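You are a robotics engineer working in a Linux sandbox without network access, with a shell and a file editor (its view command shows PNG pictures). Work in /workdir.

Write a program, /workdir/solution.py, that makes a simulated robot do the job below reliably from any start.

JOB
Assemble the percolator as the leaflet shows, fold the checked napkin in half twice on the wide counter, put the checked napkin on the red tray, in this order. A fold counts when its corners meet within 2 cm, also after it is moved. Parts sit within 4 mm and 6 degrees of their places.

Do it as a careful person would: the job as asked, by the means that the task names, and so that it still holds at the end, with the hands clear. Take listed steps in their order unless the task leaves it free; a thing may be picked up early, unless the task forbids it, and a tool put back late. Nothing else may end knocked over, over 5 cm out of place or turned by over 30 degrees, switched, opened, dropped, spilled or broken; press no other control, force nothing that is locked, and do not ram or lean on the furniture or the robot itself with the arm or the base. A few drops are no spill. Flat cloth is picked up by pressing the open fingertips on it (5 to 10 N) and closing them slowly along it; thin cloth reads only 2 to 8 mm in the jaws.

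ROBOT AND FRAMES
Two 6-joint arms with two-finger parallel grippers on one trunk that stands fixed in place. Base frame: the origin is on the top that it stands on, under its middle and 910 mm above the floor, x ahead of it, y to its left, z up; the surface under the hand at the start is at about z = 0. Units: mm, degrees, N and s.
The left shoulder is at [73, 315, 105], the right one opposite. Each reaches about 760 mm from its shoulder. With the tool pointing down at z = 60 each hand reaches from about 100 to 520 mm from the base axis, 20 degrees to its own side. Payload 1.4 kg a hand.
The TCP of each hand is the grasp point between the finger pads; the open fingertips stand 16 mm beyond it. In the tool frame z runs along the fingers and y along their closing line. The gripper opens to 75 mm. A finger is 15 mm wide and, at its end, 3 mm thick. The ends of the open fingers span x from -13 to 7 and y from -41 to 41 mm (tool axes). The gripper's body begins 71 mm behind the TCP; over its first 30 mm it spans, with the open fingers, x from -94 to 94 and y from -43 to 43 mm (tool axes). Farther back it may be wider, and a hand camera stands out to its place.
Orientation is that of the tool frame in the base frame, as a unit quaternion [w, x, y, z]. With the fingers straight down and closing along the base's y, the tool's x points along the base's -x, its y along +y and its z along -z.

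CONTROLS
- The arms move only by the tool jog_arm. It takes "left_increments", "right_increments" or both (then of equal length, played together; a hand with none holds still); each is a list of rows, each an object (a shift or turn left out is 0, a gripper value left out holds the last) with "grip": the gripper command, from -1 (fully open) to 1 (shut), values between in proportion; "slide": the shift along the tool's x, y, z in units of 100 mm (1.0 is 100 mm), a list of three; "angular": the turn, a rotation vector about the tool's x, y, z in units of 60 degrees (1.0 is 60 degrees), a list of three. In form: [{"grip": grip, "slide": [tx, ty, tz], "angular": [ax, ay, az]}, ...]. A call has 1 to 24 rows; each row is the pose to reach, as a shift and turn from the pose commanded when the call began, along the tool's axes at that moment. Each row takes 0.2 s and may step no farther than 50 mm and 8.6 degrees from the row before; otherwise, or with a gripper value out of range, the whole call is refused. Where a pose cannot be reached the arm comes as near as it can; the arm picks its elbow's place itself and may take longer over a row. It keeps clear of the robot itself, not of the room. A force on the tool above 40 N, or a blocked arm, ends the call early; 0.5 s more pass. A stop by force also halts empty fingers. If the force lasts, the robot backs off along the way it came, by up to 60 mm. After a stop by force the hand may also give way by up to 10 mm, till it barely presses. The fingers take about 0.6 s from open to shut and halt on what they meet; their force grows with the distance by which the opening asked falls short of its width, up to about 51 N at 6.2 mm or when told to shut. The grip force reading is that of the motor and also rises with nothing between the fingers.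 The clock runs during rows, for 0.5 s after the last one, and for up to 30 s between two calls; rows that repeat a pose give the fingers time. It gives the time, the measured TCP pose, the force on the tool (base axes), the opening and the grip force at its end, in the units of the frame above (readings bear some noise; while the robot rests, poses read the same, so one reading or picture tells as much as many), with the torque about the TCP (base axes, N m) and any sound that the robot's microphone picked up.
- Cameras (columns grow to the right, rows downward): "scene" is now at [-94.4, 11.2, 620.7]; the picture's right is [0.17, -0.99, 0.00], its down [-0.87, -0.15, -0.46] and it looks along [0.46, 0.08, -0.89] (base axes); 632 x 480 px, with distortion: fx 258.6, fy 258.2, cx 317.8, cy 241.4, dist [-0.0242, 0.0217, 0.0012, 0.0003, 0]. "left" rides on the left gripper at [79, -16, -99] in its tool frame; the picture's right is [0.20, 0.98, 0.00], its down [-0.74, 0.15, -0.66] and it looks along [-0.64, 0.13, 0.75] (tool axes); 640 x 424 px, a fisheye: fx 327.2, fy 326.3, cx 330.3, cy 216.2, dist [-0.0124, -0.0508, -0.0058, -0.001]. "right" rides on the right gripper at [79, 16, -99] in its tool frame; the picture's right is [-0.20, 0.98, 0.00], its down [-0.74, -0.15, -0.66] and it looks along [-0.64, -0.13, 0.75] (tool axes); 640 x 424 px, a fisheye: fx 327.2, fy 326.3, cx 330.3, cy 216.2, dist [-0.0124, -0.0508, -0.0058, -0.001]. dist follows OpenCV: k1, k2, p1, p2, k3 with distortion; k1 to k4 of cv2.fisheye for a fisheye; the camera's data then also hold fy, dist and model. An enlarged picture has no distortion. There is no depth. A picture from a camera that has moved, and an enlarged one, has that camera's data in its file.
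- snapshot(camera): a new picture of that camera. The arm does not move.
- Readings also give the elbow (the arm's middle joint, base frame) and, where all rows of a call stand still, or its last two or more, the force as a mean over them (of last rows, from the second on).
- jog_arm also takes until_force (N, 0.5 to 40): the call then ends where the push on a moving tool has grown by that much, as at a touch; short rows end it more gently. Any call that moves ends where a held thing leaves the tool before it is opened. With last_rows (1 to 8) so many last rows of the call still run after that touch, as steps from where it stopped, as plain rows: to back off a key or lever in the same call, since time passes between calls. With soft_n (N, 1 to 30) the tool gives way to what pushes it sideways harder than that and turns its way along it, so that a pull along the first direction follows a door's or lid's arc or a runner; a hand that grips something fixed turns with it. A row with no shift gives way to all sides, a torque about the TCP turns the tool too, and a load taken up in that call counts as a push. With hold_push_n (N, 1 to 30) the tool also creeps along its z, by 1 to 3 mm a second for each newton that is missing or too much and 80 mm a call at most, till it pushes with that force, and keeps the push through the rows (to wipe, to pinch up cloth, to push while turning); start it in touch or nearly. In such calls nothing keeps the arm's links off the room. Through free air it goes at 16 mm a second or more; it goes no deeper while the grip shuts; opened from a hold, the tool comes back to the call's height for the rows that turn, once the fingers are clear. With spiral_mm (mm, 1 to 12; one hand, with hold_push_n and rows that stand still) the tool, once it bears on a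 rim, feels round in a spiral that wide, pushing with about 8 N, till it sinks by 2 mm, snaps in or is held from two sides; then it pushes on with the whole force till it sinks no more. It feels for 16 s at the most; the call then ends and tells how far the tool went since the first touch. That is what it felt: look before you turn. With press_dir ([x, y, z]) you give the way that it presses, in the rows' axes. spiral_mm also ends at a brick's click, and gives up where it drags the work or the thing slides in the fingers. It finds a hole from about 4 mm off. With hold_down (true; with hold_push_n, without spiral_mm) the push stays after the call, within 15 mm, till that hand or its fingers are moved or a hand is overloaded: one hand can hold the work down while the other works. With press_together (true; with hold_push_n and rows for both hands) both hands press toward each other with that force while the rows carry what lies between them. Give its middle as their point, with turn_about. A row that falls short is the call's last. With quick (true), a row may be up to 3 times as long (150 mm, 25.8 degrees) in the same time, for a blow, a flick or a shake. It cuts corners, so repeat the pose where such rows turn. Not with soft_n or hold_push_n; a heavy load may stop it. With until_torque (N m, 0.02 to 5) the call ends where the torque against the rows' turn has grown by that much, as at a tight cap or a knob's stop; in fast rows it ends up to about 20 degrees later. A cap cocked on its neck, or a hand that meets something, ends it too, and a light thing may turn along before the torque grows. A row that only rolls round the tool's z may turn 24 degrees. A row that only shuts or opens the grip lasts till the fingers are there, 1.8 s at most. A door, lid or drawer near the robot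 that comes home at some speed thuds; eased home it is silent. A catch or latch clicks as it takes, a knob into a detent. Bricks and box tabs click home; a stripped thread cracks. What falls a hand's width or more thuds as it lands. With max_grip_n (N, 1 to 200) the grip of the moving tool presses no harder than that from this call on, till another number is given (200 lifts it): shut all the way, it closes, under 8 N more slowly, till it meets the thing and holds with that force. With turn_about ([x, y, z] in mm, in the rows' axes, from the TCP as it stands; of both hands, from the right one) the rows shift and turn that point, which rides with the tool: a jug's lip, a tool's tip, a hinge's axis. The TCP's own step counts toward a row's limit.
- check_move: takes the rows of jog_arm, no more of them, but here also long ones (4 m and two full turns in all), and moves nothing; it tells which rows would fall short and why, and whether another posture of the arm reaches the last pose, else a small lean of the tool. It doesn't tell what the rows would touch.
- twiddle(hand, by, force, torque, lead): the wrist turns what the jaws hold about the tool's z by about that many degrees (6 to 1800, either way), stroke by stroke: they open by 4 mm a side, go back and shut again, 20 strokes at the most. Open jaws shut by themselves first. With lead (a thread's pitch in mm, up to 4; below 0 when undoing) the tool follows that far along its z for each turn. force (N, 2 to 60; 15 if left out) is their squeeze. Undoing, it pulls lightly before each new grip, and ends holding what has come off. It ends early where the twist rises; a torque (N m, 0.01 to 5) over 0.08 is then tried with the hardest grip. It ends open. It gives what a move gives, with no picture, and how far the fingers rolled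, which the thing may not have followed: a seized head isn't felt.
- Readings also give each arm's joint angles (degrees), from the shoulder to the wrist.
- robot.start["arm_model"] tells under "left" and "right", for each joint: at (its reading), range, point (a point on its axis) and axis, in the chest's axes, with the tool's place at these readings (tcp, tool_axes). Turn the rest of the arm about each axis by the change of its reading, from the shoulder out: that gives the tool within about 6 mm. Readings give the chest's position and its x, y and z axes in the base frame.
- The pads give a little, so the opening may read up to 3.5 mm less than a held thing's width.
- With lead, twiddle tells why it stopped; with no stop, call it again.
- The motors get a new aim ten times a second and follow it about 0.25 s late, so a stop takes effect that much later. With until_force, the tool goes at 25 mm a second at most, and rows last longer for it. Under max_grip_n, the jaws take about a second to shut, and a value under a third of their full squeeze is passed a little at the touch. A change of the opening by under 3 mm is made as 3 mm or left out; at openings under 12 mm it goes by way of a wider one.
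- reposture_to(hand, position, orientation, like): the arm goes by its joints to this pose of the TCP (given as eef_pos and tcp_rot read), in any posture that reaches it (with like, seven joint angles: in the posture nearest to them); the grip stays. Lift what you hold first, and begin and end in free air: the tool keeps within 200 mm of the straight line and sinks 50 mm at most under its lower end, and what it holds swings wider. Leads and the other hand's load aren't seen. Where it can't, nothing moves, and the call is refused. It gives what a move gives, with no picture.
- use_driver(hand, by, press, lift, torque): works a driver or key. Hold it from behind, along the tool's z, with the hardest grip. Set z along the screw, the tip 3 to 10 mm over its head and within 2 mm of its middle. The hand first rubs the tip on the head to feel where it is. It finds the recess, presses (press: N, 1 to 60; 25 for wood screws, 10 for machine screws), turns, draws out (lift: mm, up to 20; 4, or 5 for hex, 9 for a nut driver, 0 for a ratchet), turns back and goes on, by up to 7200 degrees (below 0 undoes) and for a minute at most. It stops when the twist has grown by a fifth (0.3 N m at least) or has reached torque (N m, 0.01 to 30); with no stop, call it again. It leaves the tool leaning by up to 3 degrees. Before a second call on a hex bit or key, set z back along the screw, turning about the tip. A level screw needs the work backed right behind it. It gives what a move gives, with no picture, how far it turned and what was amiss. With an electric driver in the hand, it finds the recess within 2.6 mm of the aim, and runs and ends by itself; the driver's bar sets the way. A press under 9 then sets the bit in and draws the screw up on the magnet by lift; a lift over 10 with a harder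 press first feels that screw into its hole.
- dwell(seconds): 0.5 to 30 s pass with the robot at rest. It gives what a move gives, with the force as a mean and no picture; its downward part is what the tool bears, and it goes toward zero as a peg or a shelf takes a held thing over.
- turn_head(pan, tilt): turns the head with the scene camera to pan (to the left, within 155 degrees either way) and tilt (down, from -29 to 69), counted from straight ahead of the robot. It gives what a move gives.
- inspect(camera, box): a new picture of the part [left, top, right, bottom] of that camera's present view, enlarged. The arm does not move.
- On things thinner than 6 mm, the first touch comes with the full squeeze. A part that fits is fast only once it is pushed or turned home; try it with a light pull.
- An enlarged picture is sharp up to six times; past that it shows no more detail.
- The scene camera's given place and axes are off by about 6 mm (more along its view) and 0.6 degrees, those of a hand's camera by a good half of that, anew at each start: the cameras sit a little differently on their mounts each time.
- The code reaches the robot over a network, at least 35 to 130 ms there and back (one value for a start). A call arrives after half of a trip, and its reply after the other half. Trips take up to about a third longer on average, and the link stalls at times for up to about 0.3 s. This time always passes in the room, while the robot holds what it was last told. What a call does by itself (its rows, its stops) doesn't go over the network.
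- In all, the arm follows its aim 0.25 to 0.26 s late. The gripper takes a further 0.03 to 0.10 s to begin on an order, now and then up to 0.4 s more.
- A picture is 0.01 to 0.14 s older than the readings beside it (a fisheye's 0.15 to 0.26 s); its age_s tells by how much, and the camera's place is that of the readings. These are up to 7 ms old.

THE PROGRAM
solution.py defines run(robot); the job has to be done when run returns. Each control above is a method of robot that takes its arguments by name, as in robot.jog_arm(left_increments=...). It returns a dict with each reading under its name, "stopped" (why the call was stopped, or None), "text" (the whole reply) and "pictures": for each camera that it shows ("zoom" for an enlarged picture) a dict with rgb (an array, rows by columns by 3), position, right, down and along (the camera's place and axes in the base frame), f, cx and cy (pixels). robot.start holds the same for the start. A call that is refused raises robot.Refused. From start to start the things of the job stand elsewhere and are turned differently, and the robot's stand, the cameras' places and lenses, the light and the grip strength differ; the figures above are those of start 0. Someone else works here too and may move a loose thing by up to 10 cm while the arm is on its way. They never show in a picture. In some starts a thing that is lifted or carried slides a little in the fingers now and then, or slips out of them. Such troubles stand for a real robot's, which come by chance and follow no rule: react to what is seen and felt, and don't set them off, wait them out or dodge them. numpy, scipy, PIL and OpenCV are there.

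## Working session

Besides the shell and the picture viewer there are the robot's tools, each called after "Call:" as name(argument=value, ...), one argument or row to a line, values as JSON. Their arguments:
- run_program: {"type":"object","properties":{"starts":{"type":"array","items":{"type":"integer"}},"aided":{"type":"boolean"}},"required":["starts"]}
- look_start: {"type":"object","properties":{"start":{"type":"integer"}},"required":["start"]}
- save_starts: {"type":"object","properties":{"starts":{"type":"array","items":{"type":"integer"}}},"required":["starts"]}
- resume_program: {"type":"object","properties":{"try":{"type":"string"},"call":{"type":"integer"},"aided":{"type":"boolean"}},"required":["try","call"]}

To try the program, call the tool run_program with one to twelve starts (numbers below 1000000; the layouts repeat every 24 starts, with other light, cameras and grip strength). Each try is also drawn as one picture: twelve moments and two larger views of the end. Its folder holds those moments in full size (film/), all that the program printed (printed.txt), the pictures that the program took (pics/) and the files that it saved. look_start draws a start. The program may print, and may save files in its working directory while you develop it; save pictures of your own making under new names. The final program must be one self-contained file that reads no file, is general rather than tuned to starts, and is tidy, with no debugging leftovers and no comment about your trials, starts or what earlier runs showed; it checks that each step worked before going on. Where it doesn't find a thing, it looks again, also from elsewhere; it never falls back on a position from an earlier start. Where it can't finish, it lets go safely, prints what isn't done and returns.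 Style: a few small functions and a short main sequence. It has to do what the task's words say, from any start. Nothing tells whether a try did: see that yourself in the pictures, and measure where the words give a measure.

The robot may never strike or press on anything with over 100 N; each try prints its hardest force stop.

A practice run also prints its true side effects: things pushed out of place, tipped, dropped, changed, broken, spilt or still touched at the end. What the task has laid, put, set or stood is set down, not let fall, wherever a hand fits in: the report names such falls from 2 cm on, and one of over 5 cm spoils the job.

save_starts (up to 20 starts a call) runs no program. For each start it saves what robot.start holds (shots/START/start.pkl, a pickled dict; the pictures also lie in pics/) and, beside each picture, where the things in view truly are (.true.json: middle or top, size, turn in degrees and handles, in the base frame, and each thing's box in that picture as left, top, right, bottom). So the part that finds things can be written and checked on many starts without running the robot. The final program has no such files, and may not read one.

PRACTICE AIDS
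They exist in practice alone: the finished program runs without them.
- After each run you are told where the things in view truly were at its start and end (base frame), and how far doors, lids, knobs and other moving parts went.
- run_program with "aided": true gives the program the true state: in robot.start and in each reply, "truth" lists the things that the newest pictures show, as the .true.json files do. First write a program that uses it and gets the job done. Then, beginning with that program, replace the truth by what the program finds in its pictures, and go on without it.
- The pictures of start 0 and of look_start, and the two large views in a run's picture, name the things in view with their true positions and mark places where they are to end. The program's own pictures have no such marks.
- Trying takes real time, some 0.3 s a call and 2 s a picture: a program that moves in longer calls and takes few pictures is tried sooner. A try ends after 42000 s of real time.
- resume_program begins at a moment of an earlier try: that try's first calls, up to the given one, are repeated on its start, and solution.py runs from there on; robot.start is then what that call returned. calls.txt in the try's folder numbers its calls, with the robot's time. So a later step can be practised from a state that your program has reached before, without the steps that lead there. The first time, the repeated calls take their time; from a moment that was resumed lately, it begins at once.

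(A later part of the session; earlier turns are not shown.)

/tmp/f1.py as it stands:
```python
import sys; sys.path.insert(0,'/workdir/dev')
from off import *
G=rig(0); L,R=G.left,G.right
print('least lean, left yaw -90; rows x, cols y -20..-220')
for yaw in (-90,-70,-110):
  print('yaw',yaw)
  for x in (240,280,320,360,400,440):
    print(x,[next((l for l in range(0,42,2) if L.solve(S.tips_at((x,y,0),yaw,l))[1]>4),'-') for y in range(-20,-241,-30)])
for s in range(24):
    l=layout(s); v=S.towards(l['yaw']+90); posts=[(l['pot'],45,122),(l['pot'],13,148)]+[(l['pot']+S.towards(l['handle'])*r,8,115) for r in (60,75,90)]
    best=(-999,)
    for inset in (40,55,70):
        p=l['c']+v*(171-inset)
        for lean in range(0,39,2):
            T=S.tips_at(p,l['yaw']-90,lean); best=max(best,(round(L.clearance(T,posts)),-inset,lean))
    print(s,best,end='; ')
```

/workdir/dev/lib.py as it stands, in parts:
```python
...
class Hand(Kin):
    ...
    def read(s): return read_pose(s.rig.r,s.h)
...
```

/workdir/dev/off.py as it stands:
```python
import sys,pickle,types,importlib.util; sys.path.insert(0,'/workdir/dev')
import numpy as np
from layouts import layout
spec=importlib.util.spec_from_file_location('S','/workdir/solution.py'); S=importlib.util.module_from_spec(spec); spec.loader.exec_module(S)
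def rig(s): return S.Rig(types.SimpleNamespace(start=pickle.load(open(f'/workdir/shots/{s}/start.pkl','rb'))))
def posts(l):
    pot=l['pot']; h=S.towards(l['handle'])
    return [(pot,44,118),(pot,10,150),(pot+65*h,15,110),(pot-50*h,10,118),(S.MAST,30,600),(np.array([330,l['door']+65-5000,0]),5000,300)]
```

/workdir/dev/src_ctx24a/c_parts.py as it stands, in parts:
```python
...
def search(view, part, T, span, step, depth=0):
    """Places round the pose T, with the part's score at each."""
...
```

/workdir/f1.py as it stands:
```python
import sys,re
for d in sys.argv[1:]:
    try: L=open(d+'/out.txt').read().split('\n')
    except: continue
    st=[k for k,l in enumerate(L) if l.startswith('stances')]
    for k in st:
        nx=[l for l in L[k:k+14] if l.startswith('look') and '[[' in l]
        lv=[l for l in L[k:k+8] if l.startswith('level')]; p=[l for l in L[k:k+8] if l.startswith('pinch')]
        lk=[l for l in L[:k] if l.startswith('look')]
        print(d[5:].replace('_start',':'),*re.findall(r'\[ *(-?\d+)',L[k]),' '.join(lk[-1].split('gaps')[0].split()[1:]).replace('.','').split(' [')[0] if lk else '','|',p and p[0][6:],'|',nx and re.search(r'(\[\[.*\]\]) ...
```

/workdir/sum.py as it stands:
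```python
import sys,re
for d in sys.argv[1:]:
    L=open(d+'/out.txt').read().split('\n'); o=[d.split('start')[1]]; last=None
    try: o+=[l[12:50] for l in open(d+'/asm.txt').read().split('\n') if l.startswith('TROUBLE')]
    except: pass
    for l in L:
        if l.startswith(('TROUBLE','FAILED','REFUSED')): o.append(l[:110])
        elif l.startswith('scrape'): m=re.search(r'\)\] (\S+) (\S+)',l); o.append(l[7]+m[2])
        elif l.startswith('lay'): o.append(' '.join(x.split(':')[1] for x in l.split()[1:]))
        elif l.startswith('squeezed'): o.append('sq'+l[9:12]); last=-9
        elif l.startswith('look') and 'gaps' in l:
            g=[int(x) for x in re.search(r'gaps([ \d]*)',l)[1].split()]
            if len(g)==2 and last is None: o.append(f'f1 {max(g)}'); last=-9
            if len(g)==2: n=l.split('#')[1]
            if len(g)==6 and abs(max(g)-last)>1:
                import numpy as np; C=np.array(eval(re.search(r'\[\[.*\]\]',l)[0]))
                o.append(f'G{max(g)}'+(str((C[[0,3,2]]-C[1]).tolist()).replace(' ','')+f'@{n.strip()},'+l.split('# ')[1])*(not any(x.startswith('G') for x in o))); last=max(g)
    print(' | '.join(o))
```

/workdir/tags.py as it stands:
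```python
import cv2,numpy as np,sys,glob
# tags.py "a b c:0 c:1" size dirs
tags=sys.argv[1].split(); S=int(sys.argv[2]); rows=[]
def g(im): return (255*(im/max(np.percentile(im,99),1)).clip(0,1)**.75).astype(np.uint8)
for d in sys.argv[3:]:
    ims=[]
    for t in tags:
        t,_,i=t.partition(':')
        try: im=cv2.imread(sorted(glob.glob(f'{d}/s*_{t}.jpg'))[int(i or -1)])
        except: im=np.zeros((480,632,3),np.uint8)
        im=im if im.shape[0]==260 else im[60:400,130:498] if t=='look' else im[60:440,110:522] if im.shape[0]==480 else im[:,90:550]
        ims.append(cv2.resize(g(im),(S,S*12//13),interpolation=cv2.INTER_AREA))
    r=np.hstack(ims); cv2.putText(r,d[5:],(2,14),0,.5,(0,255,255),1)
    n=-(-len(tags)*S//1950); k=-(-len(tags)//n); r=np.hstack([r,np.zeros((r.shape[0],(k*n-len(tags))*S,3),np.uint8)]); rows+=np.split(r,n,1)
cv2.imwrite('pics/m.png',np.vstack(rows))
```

Call:
run_program(
  starts=[205,207,215,213,174,194,167,214],
  aided=true,
)

```text
start 205: the program ran to its end; ended at 195 s after 147 calls; force stops 0; side effects: gingham napkin is still touched; picture: runs/167_start205/film.png
truly, at the start (base frame, mm): percolator middle [338.0, 90.0, 58.0], turned 171.0 degrees; pump stem middle [395.0, 305.0, 56.0], turned -78.0 degrees; coil spring middle [327.0, 356.0, 12.0], turned -78.0 degrees; coffee strainer middle [375.0, 429.0, 22.0], turned -78.0 degrees; spreader disc middle [245.0, 402.0, 10.0], turned -78.0 degrees; percolator lid middle [279.0, 283.0, 24.0], turned -78.0 degrees; checked napkin middle [426.0, -171.0, 0.0], its own corners [[266.0, 22.0, 1.0], [237.0, -320.0, 1.0], [577.0, -355.0, 1.0], [606.0, -14.0, 1.0]], 100% lying open; wide counter top [400.0, 70.0, 0.0], turned -90.0 degrees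; red tray top [324.0, 351.0, 4.0], turned -78.0 degrees; microwave door middle [481.0, -493.0, 144.0], turned to 0.0 degrees (shut 0.0, open 100.0); red tray middle [324.0, 351.0, 6.0], turned -78.0 degrees; microwave time dial middle [236.0, -468.0, 149.0], turned to 0.0 degrees (shut 0.0, open 330.0); microwave stop button middle [258.0, -477.0, 47.0], slid to -0.0 (shut 0.0, open 2.0); microwave start button middle [214.0, -477.0, 47.0], slid to -0.0 (shut 0.0, open 2.0); orange t-shirt middle [195.0, 794.0, 2.0], its own corners (two of the hem, then the upper outer ends) [[362.0, 1025.0, 2.0], [29.0, 1025.0, 2.0], [-57.0, 679.0, 3.0], [447.0, 679.0, 3.0]], the middle of its top edge [195.0, 591.0, 2.0], 100% lying open; microwave turntable middle [472.0, -663.0, 49.0], turned to 0.0 degrees (shut 0.0, open 90.0)
truly, at the end (base frame, mm): percolator middle [338.0, 90.0, 58.0], turned 171.0 degrees; pump stem middle [395.0, 305.0, 56.0], turned -78.0 degrees; coil spring middle [327.0, 356.0, 12.0], turned -78.0 degrees; coffee strainer middle [375.0, 429.0, 22.0], turned -78.0 degrees; spreader disc middle [245.0, 402.0, 10.0], turned -78.0 degrees; percolator lid middle [279.0, 283.0, 24.0], turned -78.0 degrees; checked napkin middle [298.0, -183.0, 3.0], its own corners [[433.0, -230.0, 25.0], [138.0, -265.0, 1.0], [123.0, -256.0, 1.0], [429.0, -243.0, 13.0]], 51% lying open; wide counter top [400.0, 70.0, 0.0], turned -90.0 degrees; red tray top [324.0, 351.0, 4.0], turned -78.0 degrees; microwave door middle [481.0, -493.0, 144.0], turned to 0.0 degrees (shut 0.0, open 100.0); microwave time dial middle [236.0, -468.0, 149.0], turned to 0.0 degrees (shut 0.0, open 330.0); percolator leaflet middle [655.0, 279.0, 133.0], turned -92.0 degrees
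truly, parts that move: microwave door turns from 0 (shut) to 100 (open) degrees: 0 at the start, 0 to 0 on the way, 0 at the end; microwave time dial turns from 0 (shut) to 330 (open) degrees: 0 at the start, 0 to 0 on the way, 0 at the end; microwave stop button slides from 0 (shut) to 2 (open) mm: -0 at the start, -0 to -0 on the way, -0 at the end; microwave start button slides from 0 (shut) to 2 (open) mm: -0 at the start, -0 to -0 on the way, -0 at the end; microwave turntable turns from 0 (shut) to 90 (open) degrees: 0 at the start, 0 to 0 on the way, 0 at the end; toaster cancel button slides from 0 (shut) to 2 (open) mm: -0 at the start, -0 to -0 on the way, -0 at the end; toaster browning dial turns from 0 (shut) to 250 (open) degrees: 100 at the start, 100 to 100 on the way, 100 at the end

start 207: the program ran to its end; ended at 344 s after 261 calls; force stops 0; side effects: none; picture: runs/167_start207/film.png
truly, at the start (base frame, mm): percolator middle [431.0, 76.0, 58.0], turned 178.0 degrees; pump stem middle [247.0, 307.0, 56.0], turned -166.0 degrees; coil spring middle [296.0, 377.0, 12.0], turned -166.0 degrees; coffee strainer middle [371.0, 331.0, 22.0], turned -166.0 degrees; spreader disc middle [340.0, 459.0, 10.0], turned -166.0 degrees; percolator lid middle [222.0, 422.0, 24.0], turned -166.0 degrees; checked napkin middle [406.0, -187.0, 0.0], its own corners [[267.0, 22.0, 1.0], [203.0, -315.0, 1.0], [537.0, -386.0, 1.0], [602.0, -49.0, 1.0]], 100% lying open; wide counter top [400.0, 70.0, 0.0], turned -90.0 degrees; red tray top [292.0, 380.0, 4.0], turned -166.0 degrees; red tray middle [292.0, 380.0, 6.0], turned -166.0 degrees; microwave door middle [481.0, -493.0, 144.0], turned to 0.0 degrees (shut 0.0, open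 100.0); microwave stop button middle [258.0, -477.0, 47.0], slid to -0.0 (shut 0.0, open 2.0); microwave start button middle [214.0, -477.0, 47.0], slid to -0.0 (shut 0.0, open 2.0); orange t-shirt middle [195.0, 794.0, 2.0], its own corners (two of the hem, then the upper outer ends) [[362.0, 1025.0, 2.0], [29.0, 1025.0, 2.0], [-57.0, 679.0, 3.0], [447.0, 679.0, 3.0]], the middle of its top edge [195.0, 591.0, 2.0], 100% lying open; microwave turntable middle [472.0, -663.0, 49.0], turned to 0.0 degrees (shut 0.0, open 90.0)
truly, at the end (base frame, mm): percolator middle [431.0, 76.0, 58.0], turned 178.0 degrees; pump stem middle [247.0, 307.0, 56.0], turned -166.0 degrees; coil spring middle [296.0, 377.0, 12.0], turned -166.0 degrees; coffee strainer middle [371.0, 331.0, 22.0], turned -166.0 degrees; spreader disc middle [340.0, 459.0, 10.0], turned -166.0 degrees; percolator lid middle [222.0, 422.0, 24.0], turned -166.0 degrees; checked napkin middle [331.0, -203.0, 4.0], its own corners [[266.0, -282.0, 4.0], [259.0, -281.0, 1.0], [251.0, -280.0, 2.0], [250.0, -287.0, 3.0]], 28% lying open; wide counter top [400.0, 70.0, 0.0], turned -90.0 degrees; red tray top [292.0, 380.0, 4.0], turned -166.0 degrees; microwave door middle [481.0, -493.0, 144.0], turned to 0.0 degrees (shut 0.0, open 100.0); microwave stop button middle [258.0, -477.0, 47.0], slid to -0.0 (shut 0.0, open 2.0); microwave start button middle [214.0, -477.0, 47.0], slid to -0.0 (shut 0.0, open 2.0); glass dish middle [425.0, -678.0, 296.0], turned 180.0 degrees; red tray middle [292.0, 380.0, 6.0], turned -166.0 degrees
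truly, parts that move: microwave door turns from 0 (shut) to 100 (open) degrees: 0 at the start, 0 to 0 on the way, 0 at the end; microwave stop button slides from 0 (shut) to 2 (open) mm: -0 at the start, -0 to -0 on the way, -0 at the end; microwave start button slides from 0 (shut) to 2 (open) mm: -0 at the start, -0 to -0 on the way, -0 at the end; microwave turntable turns from 0 (shut) to 90 (open) degrees: 0 at the start, 0 to 0 on the way, 0 at the end; microwave time dial turns from 0 (shut) to 330 (open) degrees: 0 at the start, 0 to 0 on the way, 0 at the end; toaster cancel button slides from 0 (shut) to 2 (open) mm: -0 at the start, -0 to -0 on the way, -0 at the end; toaster browning dial turns from 0 (shut) to 250 (open) degrees: 100 at the start, 100 to 100 on the way, 100 at the end

start 215: the program ran to its end; ended at 481 s after 362 calls; force stops 0; side effects: none; picture: runs/167_start215/film.png
truly, at the start (base frame, mm): percolator middle [350.0, 80.0, 58.0], turned 179.0 degrees; pump stem middle [251.0, 299.0, 56.0], turned 170.0 degrees; coil spring middle [323.0, 344.0, 12.0], turned 170.0 degrees; coffee strainer middle [374.0, 272.0, 22.0], turned 170.0 degrees; spreader disc middle [396.0, 403.0, 10.0], turned 170.0 degrees; percolator lid middle [272.0, 415.0, 24.0], turned 170.0 degrees; checked napkin middle [400.0, -146.0, 0.0], its own corners [[220.0, 28.0, 1.0], [229.0, -316.0, 1.0], [571.0, -312.0, 1.0], [562.0, 31.0, 1.0]], 100% lying open; wide counter top [400.0, 70.0, 0.0], turned -90.0 degrees; red tray top [320.0, 348.0, 4.0], turned 170.0 degrees; red tray middle [320.0, 348.0, 6.0], turned 170.0 degrees; microwave door middle [481.0, -493.0, 144.0], turned to 0.0 degrees (shut 0.0, open 100.0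); microwave time dial middle [236.0, -468.0, 149.0], turned to 0.0 degrees (shut 0.0, open 330.0); microwave stop button middle [258.0, -477.0, 47.0], slid to -0.0 (shut 0.0, open 2.0); microwave start button middle [214.0, -477.0, 47.0], slid to -0.0 (shut 0.0, open 2.0); percolator leaflet middle [717.0, 97.0, 133.0], turned -101.0 degrees; microwave turntable middle [472.0, -663.0, 49.0], turned to 0.0 degrees (shut 0.0, open 90.0)
truly, at the end (base frame, mm): percolator middle [350.0, 80.0, 58.0], turned 179.0 degrees; pump stem middle [251.0, 299.0, 56.0], turned 170.0 degrees; coil spring middle [323.0, 344.0, 12.0], turned 170.0 degrees; coffee strainer middle [374.0, 272.0, 22.0], turned 170.0 degrees; spreader disc middle [396.0, 403.0, 10.0], turned 170.0 degrees; percolator lid middle [272.0, 415.0, 24.0], turned 170.0 degrees; checked napkin middle [319.0, -188.0, 2.0], its own corners [[498.0, -230.0, 1.0], [172.0, -275.0, 1.0], [144.0, -276.0, 1.0], [475.0, -266.0, 1.0]], 56% lying open; wide counter top [400.0, 70.0, 0.0], turned -90.0 degrees; red tray top [320.0, 348.0, 4.0], turned 170.0 degrees; microwave door middle [481.0, -493.0, 144.0], turned to 0.0 degrees (shut 0.0, open 100.0); microwave stop button middle [258.0, -477.0, 47.0], slid to -0.0 (shut 0.0, open 2.0); microwave time dial middle [236.0, -468.0, 149.0], turned to 0.0 degrees (shut 0.0, open 330.0); microwave start button middle [214.0, -477.0, 47.0], slid to -0.0 (shut 0.0, open 2.0); red tray middle [320.0, 348.0, 6.0], turned 170.0 degrees; microwave turntable middle [472.0, -663.0, 49.0], turned to 0.0 degrees (shut 0.0, open 90.0); percolator leaflet middle [717.0, 97.0, 133.0], turned -101.0 degrees
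truly, parts that move: microwave door turns from 0 (shut) to 100 (open) degrees: 0 at the start, 0 to 0 on the way, 0 at the end; microwave time dial turns from 0 (shut) to 330 (open) degrees: 0 at the start, 0 to 0 on the way, 0 at the end; microwave stop button slides from 0 (shut) to 2 (open) mm: -0 at the start, -0 to -0 on the way, -0 at the end; microwave start button slides from 0 (shut) to 2 (open) mm: -0 at the start, -0 to -0 on the way, -0 at the end; microwave turntable turns from 0 (shut) to 90 (open) degrees: 0 at the start, 0 to 0 on the way, 0 at the end; back bar stool seat turns from -90 (shut) to 90 (open) degrees: 0 at the start, 0 to 0 on the way, 0 at the end; toaster cancel button slides from 0 (shut) to 2 (open) mm: -0 at the start, -0 to -0 on the way, -0 at the end; toaster browning dial turns from 0 (shut) to 250 (open) degrees: 100 at the start, 100 to 100 on the way, 100 at the end
Trying again: the fingers miss the middle of the napkin

start 213: the program ran to its end; ended at 336 s after 235 calls; force stops 0; side effects: none; picture: runs/167_start213/film.png
truly, at the start (base frame, mm): percolator middle [325.0, 61.0, 58.0], turned -16.0 degrees; pump stem middle [387.0, 220.0, 56.0], turned -103.0 degrees; coil spring middle [347.0, 295.0, 12.0], turned -103.0 degrees; coffee strainer middle [421.0, 341.0, 22.0], turned -103.0 degrees; spreader disc middle [293.0, 371.0, 10.0], turned -103.0 degrees; percolator lid middle [273.0, 248.0, 24.0], turned -103.0 degrees; checked napkin middle [341.0, -267.0, 0.0], its own corners [[171.0, -83.0, 1.0], [161.0, -426.0, 1.0], [502.0, -443.0, 1.0], [512.0, -100.0, 1.0]], 100% lying open; wide counter top [400.0, -30.0, 0.0], turned -90.0 degrees; red tray top [342.0, 292.0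, 4.0], turned -103.0 degrees; red tray middle [342.0, 292.0, 6.0], turned -103.0 degrees; microwave door middle [481.0, -593.0, 144.0], turned to 0.0 degrees (shut 0.0, open 100.0); microwave time dial middle [236.0, -568.0, 149.0], turned to 0.0 degrees (shut 0.0, open 330.0); microwave stop button middle [258.0, -577.0, 47.0], slid to -0.0 (shut 0.0, open 2.0); microwave start button middle [214.0, -577.0, 47.0], slid to -0.0 (shut 0.0, open 2.0); percolator leaflet middle [683.0, 84.0, 133.0], turned -89.0 degrees; splint basket middle [630.0, 580.0, 43.0], turned -180.0 degrees
truly, at the end (base frame, mm): percolator middle [325.0, 61.0, 58.0], turned -16.0 degrees; pump stem middle [387.0, 220.0, 56.0], turned -103.0 degrees; coil spring middle [347.0, 295.0, 12.0], turned -103.0 degrees; coffee strainer middle [421.0, 341.0, 22.0], turned -103.0 degrees; spreader disc middle [293.0, 371.0, 10.0], turned -103.0 degrees; percolator lid middle [273.0, 248.0, 24.0], turned -103.0 degrees; checked napkin middle [363.0, -241.0, 4.0], its own corners [[297.0, -320.0, 4.0], [288.0, -318.0, 1.0], [281.0, -316.0, 1.0], [298.0, -324.0, 12.0]], 28% lying open; wide counter top [400.0, -30.0, 0.0], turned -90.0 degrees; red tray top [342.0, 292.0, 4.0], turned -103.0 degrees; microwave time dial middle [236.0, -568.0, 149.0], turned to 0.0 degrees (shut 0.0, open 330.0); red tray middle [342.0, 292.0, 6.0], turned -103.0 degrees; microwave door middle [481.0, -593.0, 144.0], turned to 0.0 degrees (shut 0.0, open 100.0); microwave stop button middle [258.0, -577.0, 47.0], slid to -0.0 (shut 0.0, open 2.0)
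truly, parts that move: microwave door turns from 0 (shut) to 100 (open) degrees: 0 at the start, 0 to 0 on the way, 0 at the end; microwave time dial turns from 0 (shut) to 330 (open) degrees: 0 at the start, 0 to 0 on the way, 0 at the end; microwave stop button slides from 0 (shut) to 2 (open) mm: -0 at the start, -0 to -0 on the way, -0 at the end; microwave start button slides from 0 (shut) to 2 (open) mm: -0 at the start, -0 to -0 on the way, -0 at the end; microwave turntable turns from 0 (shut) to 90 (open) degrees: 0 at the start, 0 to 0 on the way, 0 at the end; toaster cancel button slides from 0 (shut) to 2 (open) mm: -0 at the start, -0 to -0 on the way, -0 at the end; toaster browning dial turns from 0 (shut) to 250 (open) degrees: 100 at the start, 100 to 100 on the way, 100 at the end; back bar stool seat turns from -90 (shut) to 90 (open) degrees: 0 at the start, 0 to 0 on the way, 0 at the end

start 174: the program ran to its end; ended at 325 s after 256 calls; force stops 0; side effects: none; picture: runs/167_start174/film.png
truly, at the start (base frame, mm): percolator middle [397.0, 113.0, 58.0], turned 34.0 degrees; pump stem middle [277.0, 458.0, 56.0], turned 101.0 degrees; coil spring middle [344.0, 405.0, 12.0], turned 101.0 degrees; coffee strainer middle [295.0, 333.0, 22.0], turned 101.0 degrees; spreader disc middle [425.0, 357.0, 10.0], turned 101.0 degrees; percolator lid middle [393.0, 478.0, 24.0], turned 101.0 degrees; checked napkin middle [400.0, -146.0, 0.0], its own corners [[220.0, 28.0, 1.0], [229.0, -316.0, 1.0], [571.0, -312.0, 1.0], [562.0, 31.0, 1.0]], 100% lying open; wide counter top [400.0, 70.0, 0.0], turned -90.0 degrees; red tray top [347.0, 410.0, 4.0], turned 101.0 degrees; red tray middle [347.0, 410.0, 6.0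], turned 101.0 degrees; microwave door middle [481.0, -493.0, 144.0], turned to 0.0 degrees (shut 0.0, open 100.0); microwave time dial middle [236.0, -468.0, 149.0], turned to 0.0 degrees (shut 0.0, open 330.0); microwave stop button middle [258.0, -477.0, 47.0], slid to -0.0 (shut 0.0, open 2.0); microwave start button middle [214.0, -477.0, 47.0], slid to -0.0 (shut 0.0, open 2.0); orange t-shirt middle [195.0, 794.0, 2.0], its own corners (two of the hem, then the upper outer ends) [[362.0, 1025.0, 2.0], [29.0, 1025.0, 2.0], [-57.0, 679.0, 3.0], [447.0, 679.0, 3.0]], the middle of its top edge [195.0, 591.0, 2.0], 100% lying open; microwave turntable middle [472.0, -663.0, 49.0], turned to 0.0 degrees (shut 0.0, open 90.0)
truly, at the end (base frame, mm): percolator middle [397.0, 113.0, 58.0], turned 34.0 degrees; pump stem middle [277.0, 458.0, 56.0], turned 101.0 degrees; coil spring middle [344.0, 405.0, 12.0], turned 101.0 degrees; coffee strainer middle [295.0, 333.0, 22.0], turned 101.0 degrees; spreader disc middle [425.0, 357.0, 10.0], turned 101.0 degrees; percolator lid middle [393.0, 478.0, 24.0], turned 101.0 degrees; checked napkin middle [348.0, -181.0, 4.0], its own corners [[270.0, -257.0, 12.0], [271.0, -254.0, 1.0], [262.0, -250.0, 1.0], [271.0, -257.0, 10.0]], 27% lying open; wide counter top [400.0, 70.0, 0.0], turned -90.0 degrees; red tray top [347.0, 410.0, 4.0], turned 101.0 degrees; microwave time dial middle [236.0, -468.0, 149.0], turned to 0.0 degrees (shut 0.0, open 330.0); microwave door middle [481.0, -493.0, 144.0], turned to 0.0 degrees (shut 0.0, open 100.0); microwave stop button middle [258.0, -477.0, 47.0], slid to -0.0 (shut 0.0, open 2.0); microwave start button middle [214.0, -477.0, 47.0], slid to -0.0 (shut 0.0, open 2.0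); glass dish middle [425.0, -678.0, 296.0], turned 180.0 degrees; red tray middle [347.0, 410.0, 6.0], turned 101.0 degrees; percolator leaflet middle [627.0, 272.0, 133.0], turned -90.0 degrees
truly, parts that move: microwave door turns from 0 (shut) to 100 (open) degrees: 0 at the start, 0 to 0 on the way, 0 at the end; microwave time dial turns from 0 (shut) to 330 (open) degrees: 0 at the start, 0 to 0 on the way, 0 at the end; microwave stop button slides from 0 (shut) to 2 (open) mm: -0 at the start, -0 to -0 on the way, -0 at the end; microwave start button slides from 0 (shut) to 2 (open) mm: -0 at the start, -0 to -0 on the way, -0 at the end; microwave turntable turns from 0 (shut) to 90 (open) degrees: 0 at the start, 0 to 0 on the way, 0 at the end; toaster cancel button slides from 0 (shut) to 2 (open) mm: -0 at the start, -0 to -0 on the way, -0 at the end; toaster browning dial turns from 0 (shut) to 250 (open) degrees: 100 at the start, 100 to 100 on the way, 100 at the end; toaster lever slides from 0 (shut) to 76 (open) mm: -0 at the start, -0 to -0 on the way, -0 at the end

start 194: the program ran to its end; ended at 339 s after 264 calls; force stops 0; side effects: none; picture: runs/167_start194/film.png
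truly, at the start (base frame, mm): percolator middle [431.0, 58.0, 58.0], turned 157.0 degrees; pump stem middle [255.0, 235.0, 56.0], turned 179.0 degrees; coil spring middle [320.0, 289.0, 12.0], turned 179.0 degrees; coffee strainer middle [381.0, 226.0, 22.0], turned 179.0 degrees; spreader disc middle [383.0, 358.0, 10.0], turned 179.0 degrees; percolator lid middle [259.0, 353.0, 24.0], turned 179.0 degrees; checked napkin middle [412.0, -269.0, 0.0], its own corners [[240.0, -87.0, 1.0], [234.0, -430.0, 1.0], [575.0, -442.0, 1.0], [582.0, -100.0, 1.0]], 100% lying open; wide counter top [400.0, 20.0, 0.0], turned -90.0 degrees; red tray top [316.0, 294.0, 4.0], turned 179.0 degrees; red tray middle [316.0, 294.0, 6.0], turned 179.0 degrees; microwave door middle [481.0, -543.0, 144.0], turned to 0.0 degrees (shut 0.0, open 100.0); microwave time dial middle [236.0, -518.0, 149.0], turned to 0.0 degrees (shut 0.0, open 330.0); microwave stop button middle [258.0, -527.0, 47.0], slid to -0.0 (shut 0.0, open 2.0); microwave start button middle [214.0, -527.0, 47.0], slid to -0.0 (shut 0.0, open 2.0); percolator leaflet middle [741.0, 104.0, 133.0], turned -89.0 degrees; splint basket middle [630.0, 630.0, 43.0], turned -180.0 degrees
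truly, at the end (base frame, mm): percolator middle [431.0, 58.0, 58.0], turned 157.0 degrees; pump stem middle [255.0, 235.0, 56.0], turned 179.0 degrees; coil spring middle [320.0, 289.0, 12.0], turned 179.0 degrees; coffee strainer middle [381.0, 226.0, 22.0], turned 179.0 degrees; spreader disc middle [383.0, 358.0, 10.0], turned 179.0 degrees; percolator lid middle [259.0, 353.0, 24.0], turned 179.0 degrees; checked napkin middle [339.0, -261.0, 5.0], its own corners [[250.0, -323.0, 12.0], [258.0, -310.0, 1.0], [251.0, -324.0, 1.0], [257.0, -331.0, 12.0]], 28% lying open; wide counter top [400.0, 20.0, 0.0], turned -90.0 degrees; red tray top [316.0, 294.0, 4.0], turned 179.0 degrees; microwave time dial middle [236.0, -518.0, 149.0], turned to 0.0 degrees (shut 0.0, open 330.0); microwave door middle [481.0, -543.0, 144.0], turned to 0.0 degrees (shut 0.0, open 100.0); red tray middle [316.0, 294.0, 6.0], turned 179.0 degrees; microwave stop button middle [258.0, -527.0, 47.0], slid to -0.0 (shut 0.0, open 2.0); microwave start button middle [214.0, -527.0, 47.0], slid to -0.0 (shut 0.0, open 2.0)
truly, parts that move: microwave door turns from 0 (shut) to 100 (open) degrees: 0 at the start, 0 to 0 on the way, 0 at the end; microwave time dial turns from 0 (shut) to 330 (open) degrees: 0 at the start, 0 to 0 on the way, 0 at the end; microwave stop button slides from 0 (shut) to 2 (open) mm: -0 at the start, -0 to -0 on the way, -0 at the end; microwave start button slides from 0 (shut) to 2 (open) mm: -0 at the start, -0 to -0 on the way, -0 at the end; microwave turntable turns from 0 (shut) to 90 (open) degrees: 0 at the start, 0 to 0 on the way, 0 at the end; toaster cancel button slides from 0 (shut) to 2 (open) mm: -0 at the start, -0 to -0 on the way, -0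 at the end; toaster lever slides from 0 (shut) to 76 (open) mm: -0 at the start, -0 to -0 on the way, -0 at the end; toaster browning dial turns from 0 (shut) to 250 (open) degrees: 100 at the start, 100 to 100 on the way, 100 at the end

start 167: the program ran to its end; ended at 337 s after 258 calls; force stops 0; side effects: none; picture: runs/167_start167/film.png
truly, at the start (base frame, mm): percolator middle [350.0, 80.0, 58.0], turned 179.0 degrees; pump stem middle [251.0, 299.0, 56.0], turned 170.0 degrees; coil spring middle [323.0, 344.0, 12.0], turned 170.0 degrees; coffee strainer middle [374.0, 272.0, 22.0], turned 170.0 degrees; spreader disc middle [396.0, 403.0, 10.0], turned 170.0 degrees; percolator lid middle [272.0, 415.0, 24.0], turned 170.0 degrees; checked napkin middle [400.0, -146.0, 0.0], its own corners [[220.0, 28.0, 1.0], [229.0, -316.0, 1.0], [571.0, -312.0, 1.0], [562.0, 31.0, 1.0]], 100% lying open; wide counter top [400.0, 70.0, 0.0], turned -90.0 degrees; red tray top [320.0, 348.0, 4.0], turned 170.0 degrees; red tray middle [320.0, 348.0, 6.0], turned 170.0 degrees; microwave door middle [481.0, -493.0, 144.0], turned to 0.0 degrees (shut 0.0, open 100.0); microwave time dial middle [236.0, -468.0, 149.0], turned to 0.0 degrees (shut 0.0, open 330.0); microwave stop button middle [258.0, -477.0, 47.0], slid to -0.0 (shut 0.0, open 2.0); microwave start button middle [214.0, -477.0, 47.0], slid to -0.0 (shut 0.0, open 2.0); percolator leaflet middle [717.0, 97.0, 133.0], turned -101.0 degrees; microwave turntable middle [472.0, -663.0, 49.0], turned to 0.0 degrees (shut 0.0, open 90.0)
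truly, at the end (base frame, mm): percolator middle [350.0, 80.0, 58.0], turned 179.0 degrees; pump stem middle [251.0, 299.0, 56.0], turned 170.0 degrees; coil spring middle [323.0, 344.0, 12.0], turned 170.0 degrees; coffee strainer middle [374.0, 272.0, 22.0], turned 170.0 degrees; spreader disc middle [396.0, 403.0, 10.0], turned 170.0 degrees; percolator lid middle [272.0, 415.0, 24.0], turned 170.0 degrees; checked napkin middle [330.0, -204.0, 6.0], its own corners [[278.0, -270.0, 28.0], [260.0, -282.0, 1.0], [246.0, -280.0, 1.0], [280.0, -287.0, 27.0]], 27% lying open; wide counter top [400.0, 70.0, 0.0], turned -90.0 degrees; red tray top [320.0, 348.0, 4.0], turned 170.0 degrees; microwave time dial middle [236.0, -468.0, 149.0], turned to 0.0 degrees (shut 0.0, open 330.0); microwave door middle [481.0, -493.0, 144.0], turned to 0.0 degrees (shut 0.0, open 100.0); microwave stop button middle [258.0, -477.0, 47.0], slid to -0.0 (shut 0.0, open 2.0); microwave start button middle [214.0, -477.0, 47.0], slid to -0.0 (shut 0.0, open 2.0); glass dish middle [425.0, -678.0, 296.0], turned 180.0 degrees; red tray middle [320.0, 348.0, 6.0], turned 170.0 degrees
truly, parts that move: microwave door turns from 0 (shut) to 100 (open) degrees: 0 at the start, 0 to 0 on the way, 0 at the end; microwave time dial turns from 0 (shut) to 330 (open) degrees: 0 at the start, 0 to 0 on the way, 0 at the end; microwave stop button slides from 0 (shut) to 2 (open) mm: -0 at the start, -0 to -0 on the way, -0 at the end; microwave start button slides from 0 (shut) to 2 (open) mm: -0 at the start, -0 to -0 on the way, -0 at the end; microwave turntable turns from 0 (shut) to 90 (open) degrees: 0 at the start, 0 to 0 on the way, 0 at the end; toaster cancel button slides from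 0 (shut) to 2 (open) mm: -0 at the start, -0 to -0 on the way, -0 at the end; toaster browning dial turns from 0 (shut) to 250 (open) degrees: 100 at the start, 100 to 100 on the way, 100 at the end

start 214: the program ran to its end; ended at 323 s after 251 calls; force stops 0; side effects: none; picture: runs/167_start214/film.png
truly, at the start (base frame, mm): percolator middle [402.0, 104.0, 58.0], turned -158.0 degrees; pump stem middle [337.0, 450.0, 56.0], turned 35.0 degrees; coil spring middle [316.0, 368.0, 12.0], turned 35.0 degrees; coffee strainer middle [230.0, 383.0, 22.0], turned 35.0 degrees; spreader disc middle [305.0, 275.0, 10.0], turned 35.0 degrees; percolator lid middle [403.0, 352.0, 24.0], turned 35.0 degrees; checked napkin middle [356.0, -162.0, 0.0], its own corners [[171.0, 7.0, 1.0], [190.0, -336.0, 1.0], [531.0, -324.0, 1.0], [513.0, 19.0, 1.0]], 100% lying open; wide counter top [400.0, 70.0, 0.0], turned -90.0 degrees; red tray top [322.0, 367.0, 4.0], turned 35.0 degrees; microwave door middle [481.0, -493.0, 144.0], turned to 0.0 degrees (shut 0.0, open 100.0); red tray middle [322.0, 367.0, 6.0], turned 35.0 degrees; microwave time dial middle [236.0, -468.0, 149.0], turned to 0.0 degrees (shut 0.0, open 330.0); microwave stop button middle [258.0, -477.0, 47.0], slid to -0.0 (shut 0.0, open 2.0); microwave start button middle [214.0, -477.0, 47.0], slid to -0.0 (shut 0.0, open 2.0); orange t-shirt middle [195.0, 794.0, 2.0], its own corners (two of the hem, then the upper outer ends) [[362.0, 1025.0, 2.0], [29.0, 1025.0, 2.0], [-57.0, 679.0, 3.0], [447.0, 679.0, 3.0]], the middle of its top edge [195.0, 591.0, 2.0], 100% lying open; microwave turntable middle [472.0, -663.0, 49.0], turned to 0.0 degrees (shut 0.0, open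 90.0)
truly, at the end (base frame, mm): percolator middle [402.0, 104.0, 58.0], turned -158.0 degrees; pump stem middle [337.0, 450.0, 56.0], turned 35.0 degrees; coil spring middle [316.0, 368.0, 12.0], turned 35.0 degrees; coffee strainer middle [230.0, 383.0, 22.0], turned 35.0 degrees; spreader disc middle [305.0, 275.0, 10.0], turned 35.0 degrees; percolator lid middle [403.0, 352.0, 24.0], turned 35.0 degrees; checked napkin middle [318.0, -175.0, 6.0], its own corners [[249.0, -240.0, 22.0], [259.0, -263.0, 1.0], [249.0, -259.0, 2.0], [249.0, -243.0, 24.0]], 25% lying open; wide counter top [400.0, 70.0, 0.0], turned -90.0 degrees; red tray top [322.0, 367.0, 4.0], turned 35.0 degrees; microwave time dial middle [236.0, -468.0, 149.0], turned to 0.0 degrees (shut 0.0, open 330.0); microwave door middle [481.0, -493.0, 144.0], turned to 0.0 degrees (shut 0.0, open 100.0); microwave stop button middle [258.0, -477.0, 47.0], slid to -0.0 (shut 0.0, open 2.0); microwave start button middle [214.0, -477.0, 47.0], slid to -0.0 (shut 0.0, open 2.0); glass dish middle [425.0, -678.0, 296.0], turned 180.0 degrees; red tray middle [322.0, 367.0, 6.0], turned 35.0 degrees
truly, parts that move: microwave door turns from 0 (shut) to 100 (open) degrees: 0 at the start, 0 to 0 on the way, 0 at the end; microwave time dial turns from 0 (shut) to 330 (open) degrees: 0 at the start, 0 to 0 on the way, 0 at the end; microwave stop button slides from 0 (shut) to 2 (open) mm: -0 at the start, -0 to -0 on the way, -0 at the end; microwave start button slides from 0 (shut) to 2 (open) mm: -0 at the start, -0 to -0 on the way, -0 at the end; microwave turntable turns from 0 (shut) to 90 (open) degrees: 0 at the start, 0 to 0 on the way, 0 at the end; toaster cancel button slides from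 0 (shut) to 2 (open) mm: -0 at the start, -0 to -0 on the way, -0 at the end; toaster browning dial turns from 0 (shut) to 250 (open) degrees: 100 at the start, 100 to 100 on the way, 100 at the end
```

```bash
cd /workdir; python3 sum.py runs/167_* | cut -c1-190; for d in runs/167_*; do python3 f1.py $d | tail -1; grep '^gath l\|^lops\|^scrape l' $d/out.txt; done; tail -5 runs/167_start205/out.txt | cut -c1-250; python3 tags.py "A C L:1 d:0 d:1 p:0 p:1 z" 240 runs/167_start{207,213,174,194,167,214}
```

```text
167 | f1 17 | r51 | l38 | 241/130 30=4,10 | G43[[17,14],[21,-3],[-14,1]]@173,257
174 | f1 11 | r67 | l37 | 232/127 27=2,2 | G15[[0,-3],[1,-3],[-9,3]]@171,255
194 | f1 12 | r8 | r43 | l41 | 228/128 181/131 26=6,-13 | G24[[-6,-15],[3,-21],[-5,-16]]@150,263
205 | f1 17 | r43 | TROUBLE fold the napkin is not where it was seen | FAILED the napkin is not where it was seen
207 | f1 9 | r51 | l27 | l39 | 245/126 23=4,3 | G17[[7,-1],[-8,-7],[-8,0]]@156,260
213 | f1 10 | r41 | l27 | 227/128 29=-2,1 | G22[[9,-1],[10,-5],[-7,2]]@150,234
214 | f1 13 | r42 | l38 | 227/128 33=7,0 | G33[[-9,23],[-9,20],[-10,4]]@165,250
215 | TROUBLE fold the fingers miss the middle of the napkin | f1 49 | r6 | r28 | r0 | r19 | r21 | TROUBLE fold the fingers do not catch the corner | FAILED the fingers do not catch the corn
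167:167 20 -15 [ 431 -222] 3 | 2.40 2.40 | [[-3,-14],[6,-15]]
gath l e1.8 t-1.1 1,5,-1/-8 9,9,-1/-15 17,12,0/-18 26,12,1/-17 3,-10,-17/15 asym 2
lopsided 0.40 -6.51
scrape l [4,6,(-29,5,5),(-62,28,-8)] 2.00 38
167:174 0 0 [ 281 -135] -1 | 2.20 2.20 | [[-6,-9],[0,-10]]
gath l e2.7 t-1.1 -1,2,-0/-0 5,2,-4/-0 12,3,-8/-1 26,2,-16/-1 35,1,-18/2 asym 10
lopsided 5.38 8.15
scrape l [6,6,(-32,5,4),(-59,36,-14)] 1.90 37
167:194 10 -25 [ 344 -271] -2 | 2.20 2.00 | [[-1,-9],[1,-12]]
gath l e-0.4 t-1.3 7,3,5/-9 13,5,4/-11 19,6,0/-12 31,9,-10/-12 16,-5,-25/6 asym 1
lopsided -0.93 1.31
scrape l [2,6,(-31,10,6),(-55,33,-14)] 1.80 41
167:205 25 0 [ 425 -165] -5 | 2.00 1.90 | [[-11,-14],[7,-14]]
gath l e1.8 t-1.0 5,6,1/-4 12,9,3/-4 18,9,-1/-5 32,10,-11/-7 13,-9,-33/5 asym -6
lopsided 0 -13.46
167:207 10 -30 [ 311 -227] -11 | 1.70 2.00 | [[-1,-8],[-5,-7]]
gath l e2.0 t-0.8 1,-0,0/0 7,0,-4/-3 12,1,-7/-5 24,2,-18/-8 15,-4,-28/5 asym -9
lopsided -9.43 5.47
scrape l [1,8,(-32,4,7),(-48,29,-4)] 0.00 27
scrape l [4,5,(-23,4,4),(-43,15,-5)] 2.30 39
167:213 25 -15 [ 357 -308] -3 | 1.90 2.30 | [[-3,-6],[6,-8]]
gath l e2.9 t-0.6 6,6,2/-15 12,7,2/-20 19,9,-4/-24 34,8,-10/-24 13,-10,-24/11 asym 3
lopsided 5.37 -1.62
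scrape l [4,7,(-33,13,-3),(-61,41,-13)] 4.20 27
167:214 0 -5 [ 292 -150] 2 | 2.30 2.20 | [[-8,-10],[2,-11]]
gath l e0.5 t-1.2 -0,2,0/-1 6,3,-4/-2 13,5,-8/-3 28,5,-16/-3 29,0,-23/2 asym 5
lopsided 1.92 0.71
scrape l [4,6,(-25,4,4),(-63,40,-13)] 1.80 38
167:215 20 -5 [ 445 -186] -1 | 1.60 2.10 | [[-4,-27],[38,-31]]
gath l e-1.9 t-1.0 -1,2,0/-1 6,4,1/-2 12,5,1/-2 30,6,3/-4 17,-5,8/9 asym 40
lopsided 34.20 3.32
gath l e3.9 t-1.5 3,5,0/-6 9,6,-1/-6 15,7,0/-7 32,7,-1/-8 14,-10,-2/7 asym 23
lopsided 0 -0.03
touch right 2.08
scrape r [8,2,(-23,4,4),(-24,14,4)] 2.20 43 [[-5,-2,14],[12,-3,17]]
touch left 3.14
TROUBLE fold the napkin is not where it was seen
FAILED the napkin is not where it was seen
```

View /workdir/pics/m.png

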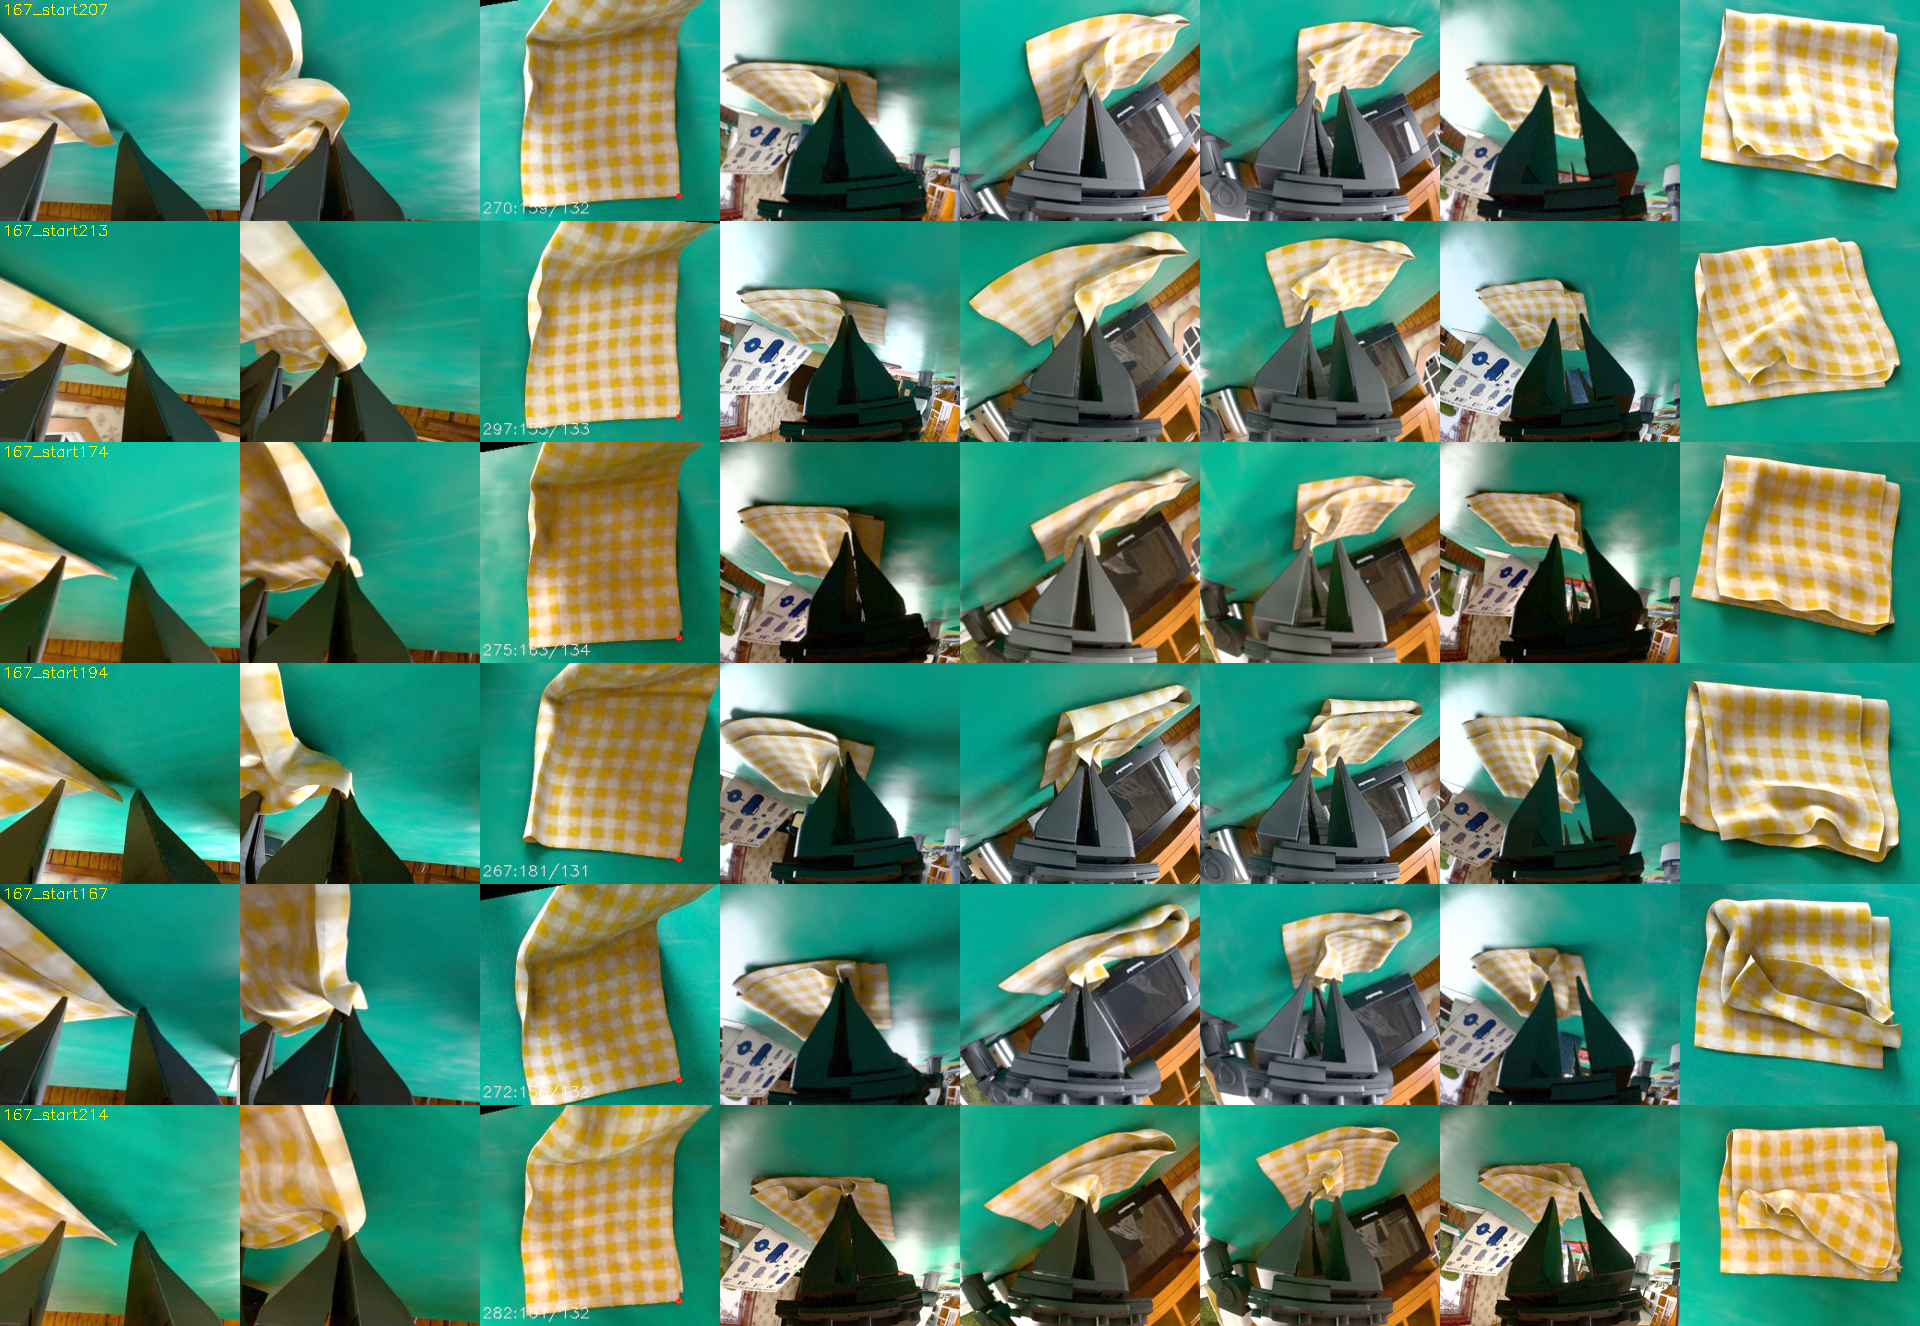

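```bash
cd /workdir && cat > /tmp/ang.py <<'E'
import cv2,glob,numpy as np,sys,re
def ang(f):
    im=cv2.imread(f).astype(float)+4; m=(im[...,2]>0.7*im[...,1])&(im[...,1]>40)
    ys=np.arange(110,215); L=[np.argmax(m[y]) for y in ys]; R=[259-np.argmax(m[y,::-1]) for y in ys]
    xs=np.arange(80,200); B=[259-np.argmax(m[::-1,x]) for x in xs]
    return np.degrees([np.polyfit(ys,L,1)[0],np.polyfit(ys,R,1)[0],-np.polyfit(xs,B,1)[0]]).round().astype(int)
out=[]
for d in sorted(sum([glob.glob(f'runs/{n}_*') for n in sys.argv[1:]],[])):
    fs=sorted(glob.glob(d+'/s*_L.jpg')); z=glob.glob(d+'/s999_z.jpg')
    if len(fs)<2 or not z: continue
    T=open(d+'/out.txt').read(); ex=re.search(r'=(\S+)',T[T.index('\nlay'):])[1]; sp=re.search(r'span.* (\d+)\S*\n',T)[1]
    a=ang(fs[0]); out.append((a.mean(),d[5:].replace('_start',':'),a,ang(fs[1]),ex,sp,z[0]))
out.sort(key=lambda o:o[0]); ims=[]
for o in out:
    print(*o[1:6]); im=cv2.resize(cv2.imread(o[6])[60:440,110:522],(200,185)); im=(255*(im/np.percentile(im,99)).clip(0,1)).astype(np.uint8); cv2.putText(im,f'{o[1]} {o[0]:.0f}',(2,14),0,.5,(0,0,255),2); ims.append(im)
while len(ims)%9: ims.append(ims[0]*0)
cv2.imwrite('pics/m.png',np.vstack([np.hstack(ims[i:i+9]) for i in range(0,len(ims),9)]))
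E
python3 /tmp/ang.py 161 164 166 167
```

```text
166:206 [-8 -8  6] [-2  4  7] 13,1 115
167:213 [-6  0  7] [-3  3  8] -2,1 100
166:213 [-5  1  7] [-5  0  6] 2,-5 104
161:168 [-5  2  7] [-1  5  7] -2,5 116
164:200 [-5  2  7] [-5  1  6] 5,-0 105
164:196 [-3  1  7] [-3  1  7] 9,3 130
164:203 [-4  3  7] [-4 -2  6] 11,7 109
161:183 [-2  3  7] [-6 -2  7] 3,1 97
166:160 [-3  4  7] [-5  1  7] 5,7 127
166:170 [-3  4  7] [-2  4  7] 6,12 126
161:173 [-2  5  6] [0 5 7] 11,11 120
161:191 [-3  6  6] [-2  7  6] 11,11 116
167:207 [-3  4  8] [-3  3  8] 4,3 111
161:176 [-1  4  7] [0 6 7] -1,11 109
166:207 [-2  4  8] [-4 -7  7] -11,-6 99
161:169 [-1  6  7] [-5  1  7] 2,2 130
161:175 [-2  6  8] [-3  4  7] 3,4 119
166:205 [-2  7  7] [-2  6  6] 9,10 109
167:174 [-1  6  7] [-1  4  7] 2,2 115
166:214 [0 6 7] [-4 -4  6] 14,6 106
161:171 [1 8 7] [0 7 7] 4,-4 115
167:214 [0 8 8] [0 7 8] 7,0 116
161:170 [0 8 9] [ 2  9 10] 2,1 124
164:193 [0 8 9] [-8 -4  6] 5,1 147
161:177 [0 9 9] [-3  4  5] 2,0 109
166:168 [-1  9 10] [ 0 11 11] 3,-2 94
164:194 [4 8 9] [ 7 12 10] 5,0 129
166:194 [ 3 10  9] [-5  0  7] 7,3 133
161:174 [7 9 8] [9 9 7] -10,-10 129
167:167 [ 3 10 12] [ 6 12 13] 4,10 107
167:194 [10  7  9] [-6 -7  4] 6,-13 116
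164:197 [10 10 10] [-4 -3  6] 5,-2 95
166:174 [11 12 11] [5 6 8] -4,-14 129
166:167 [12 19 13] [-9 -5  6] 4,8 103
```

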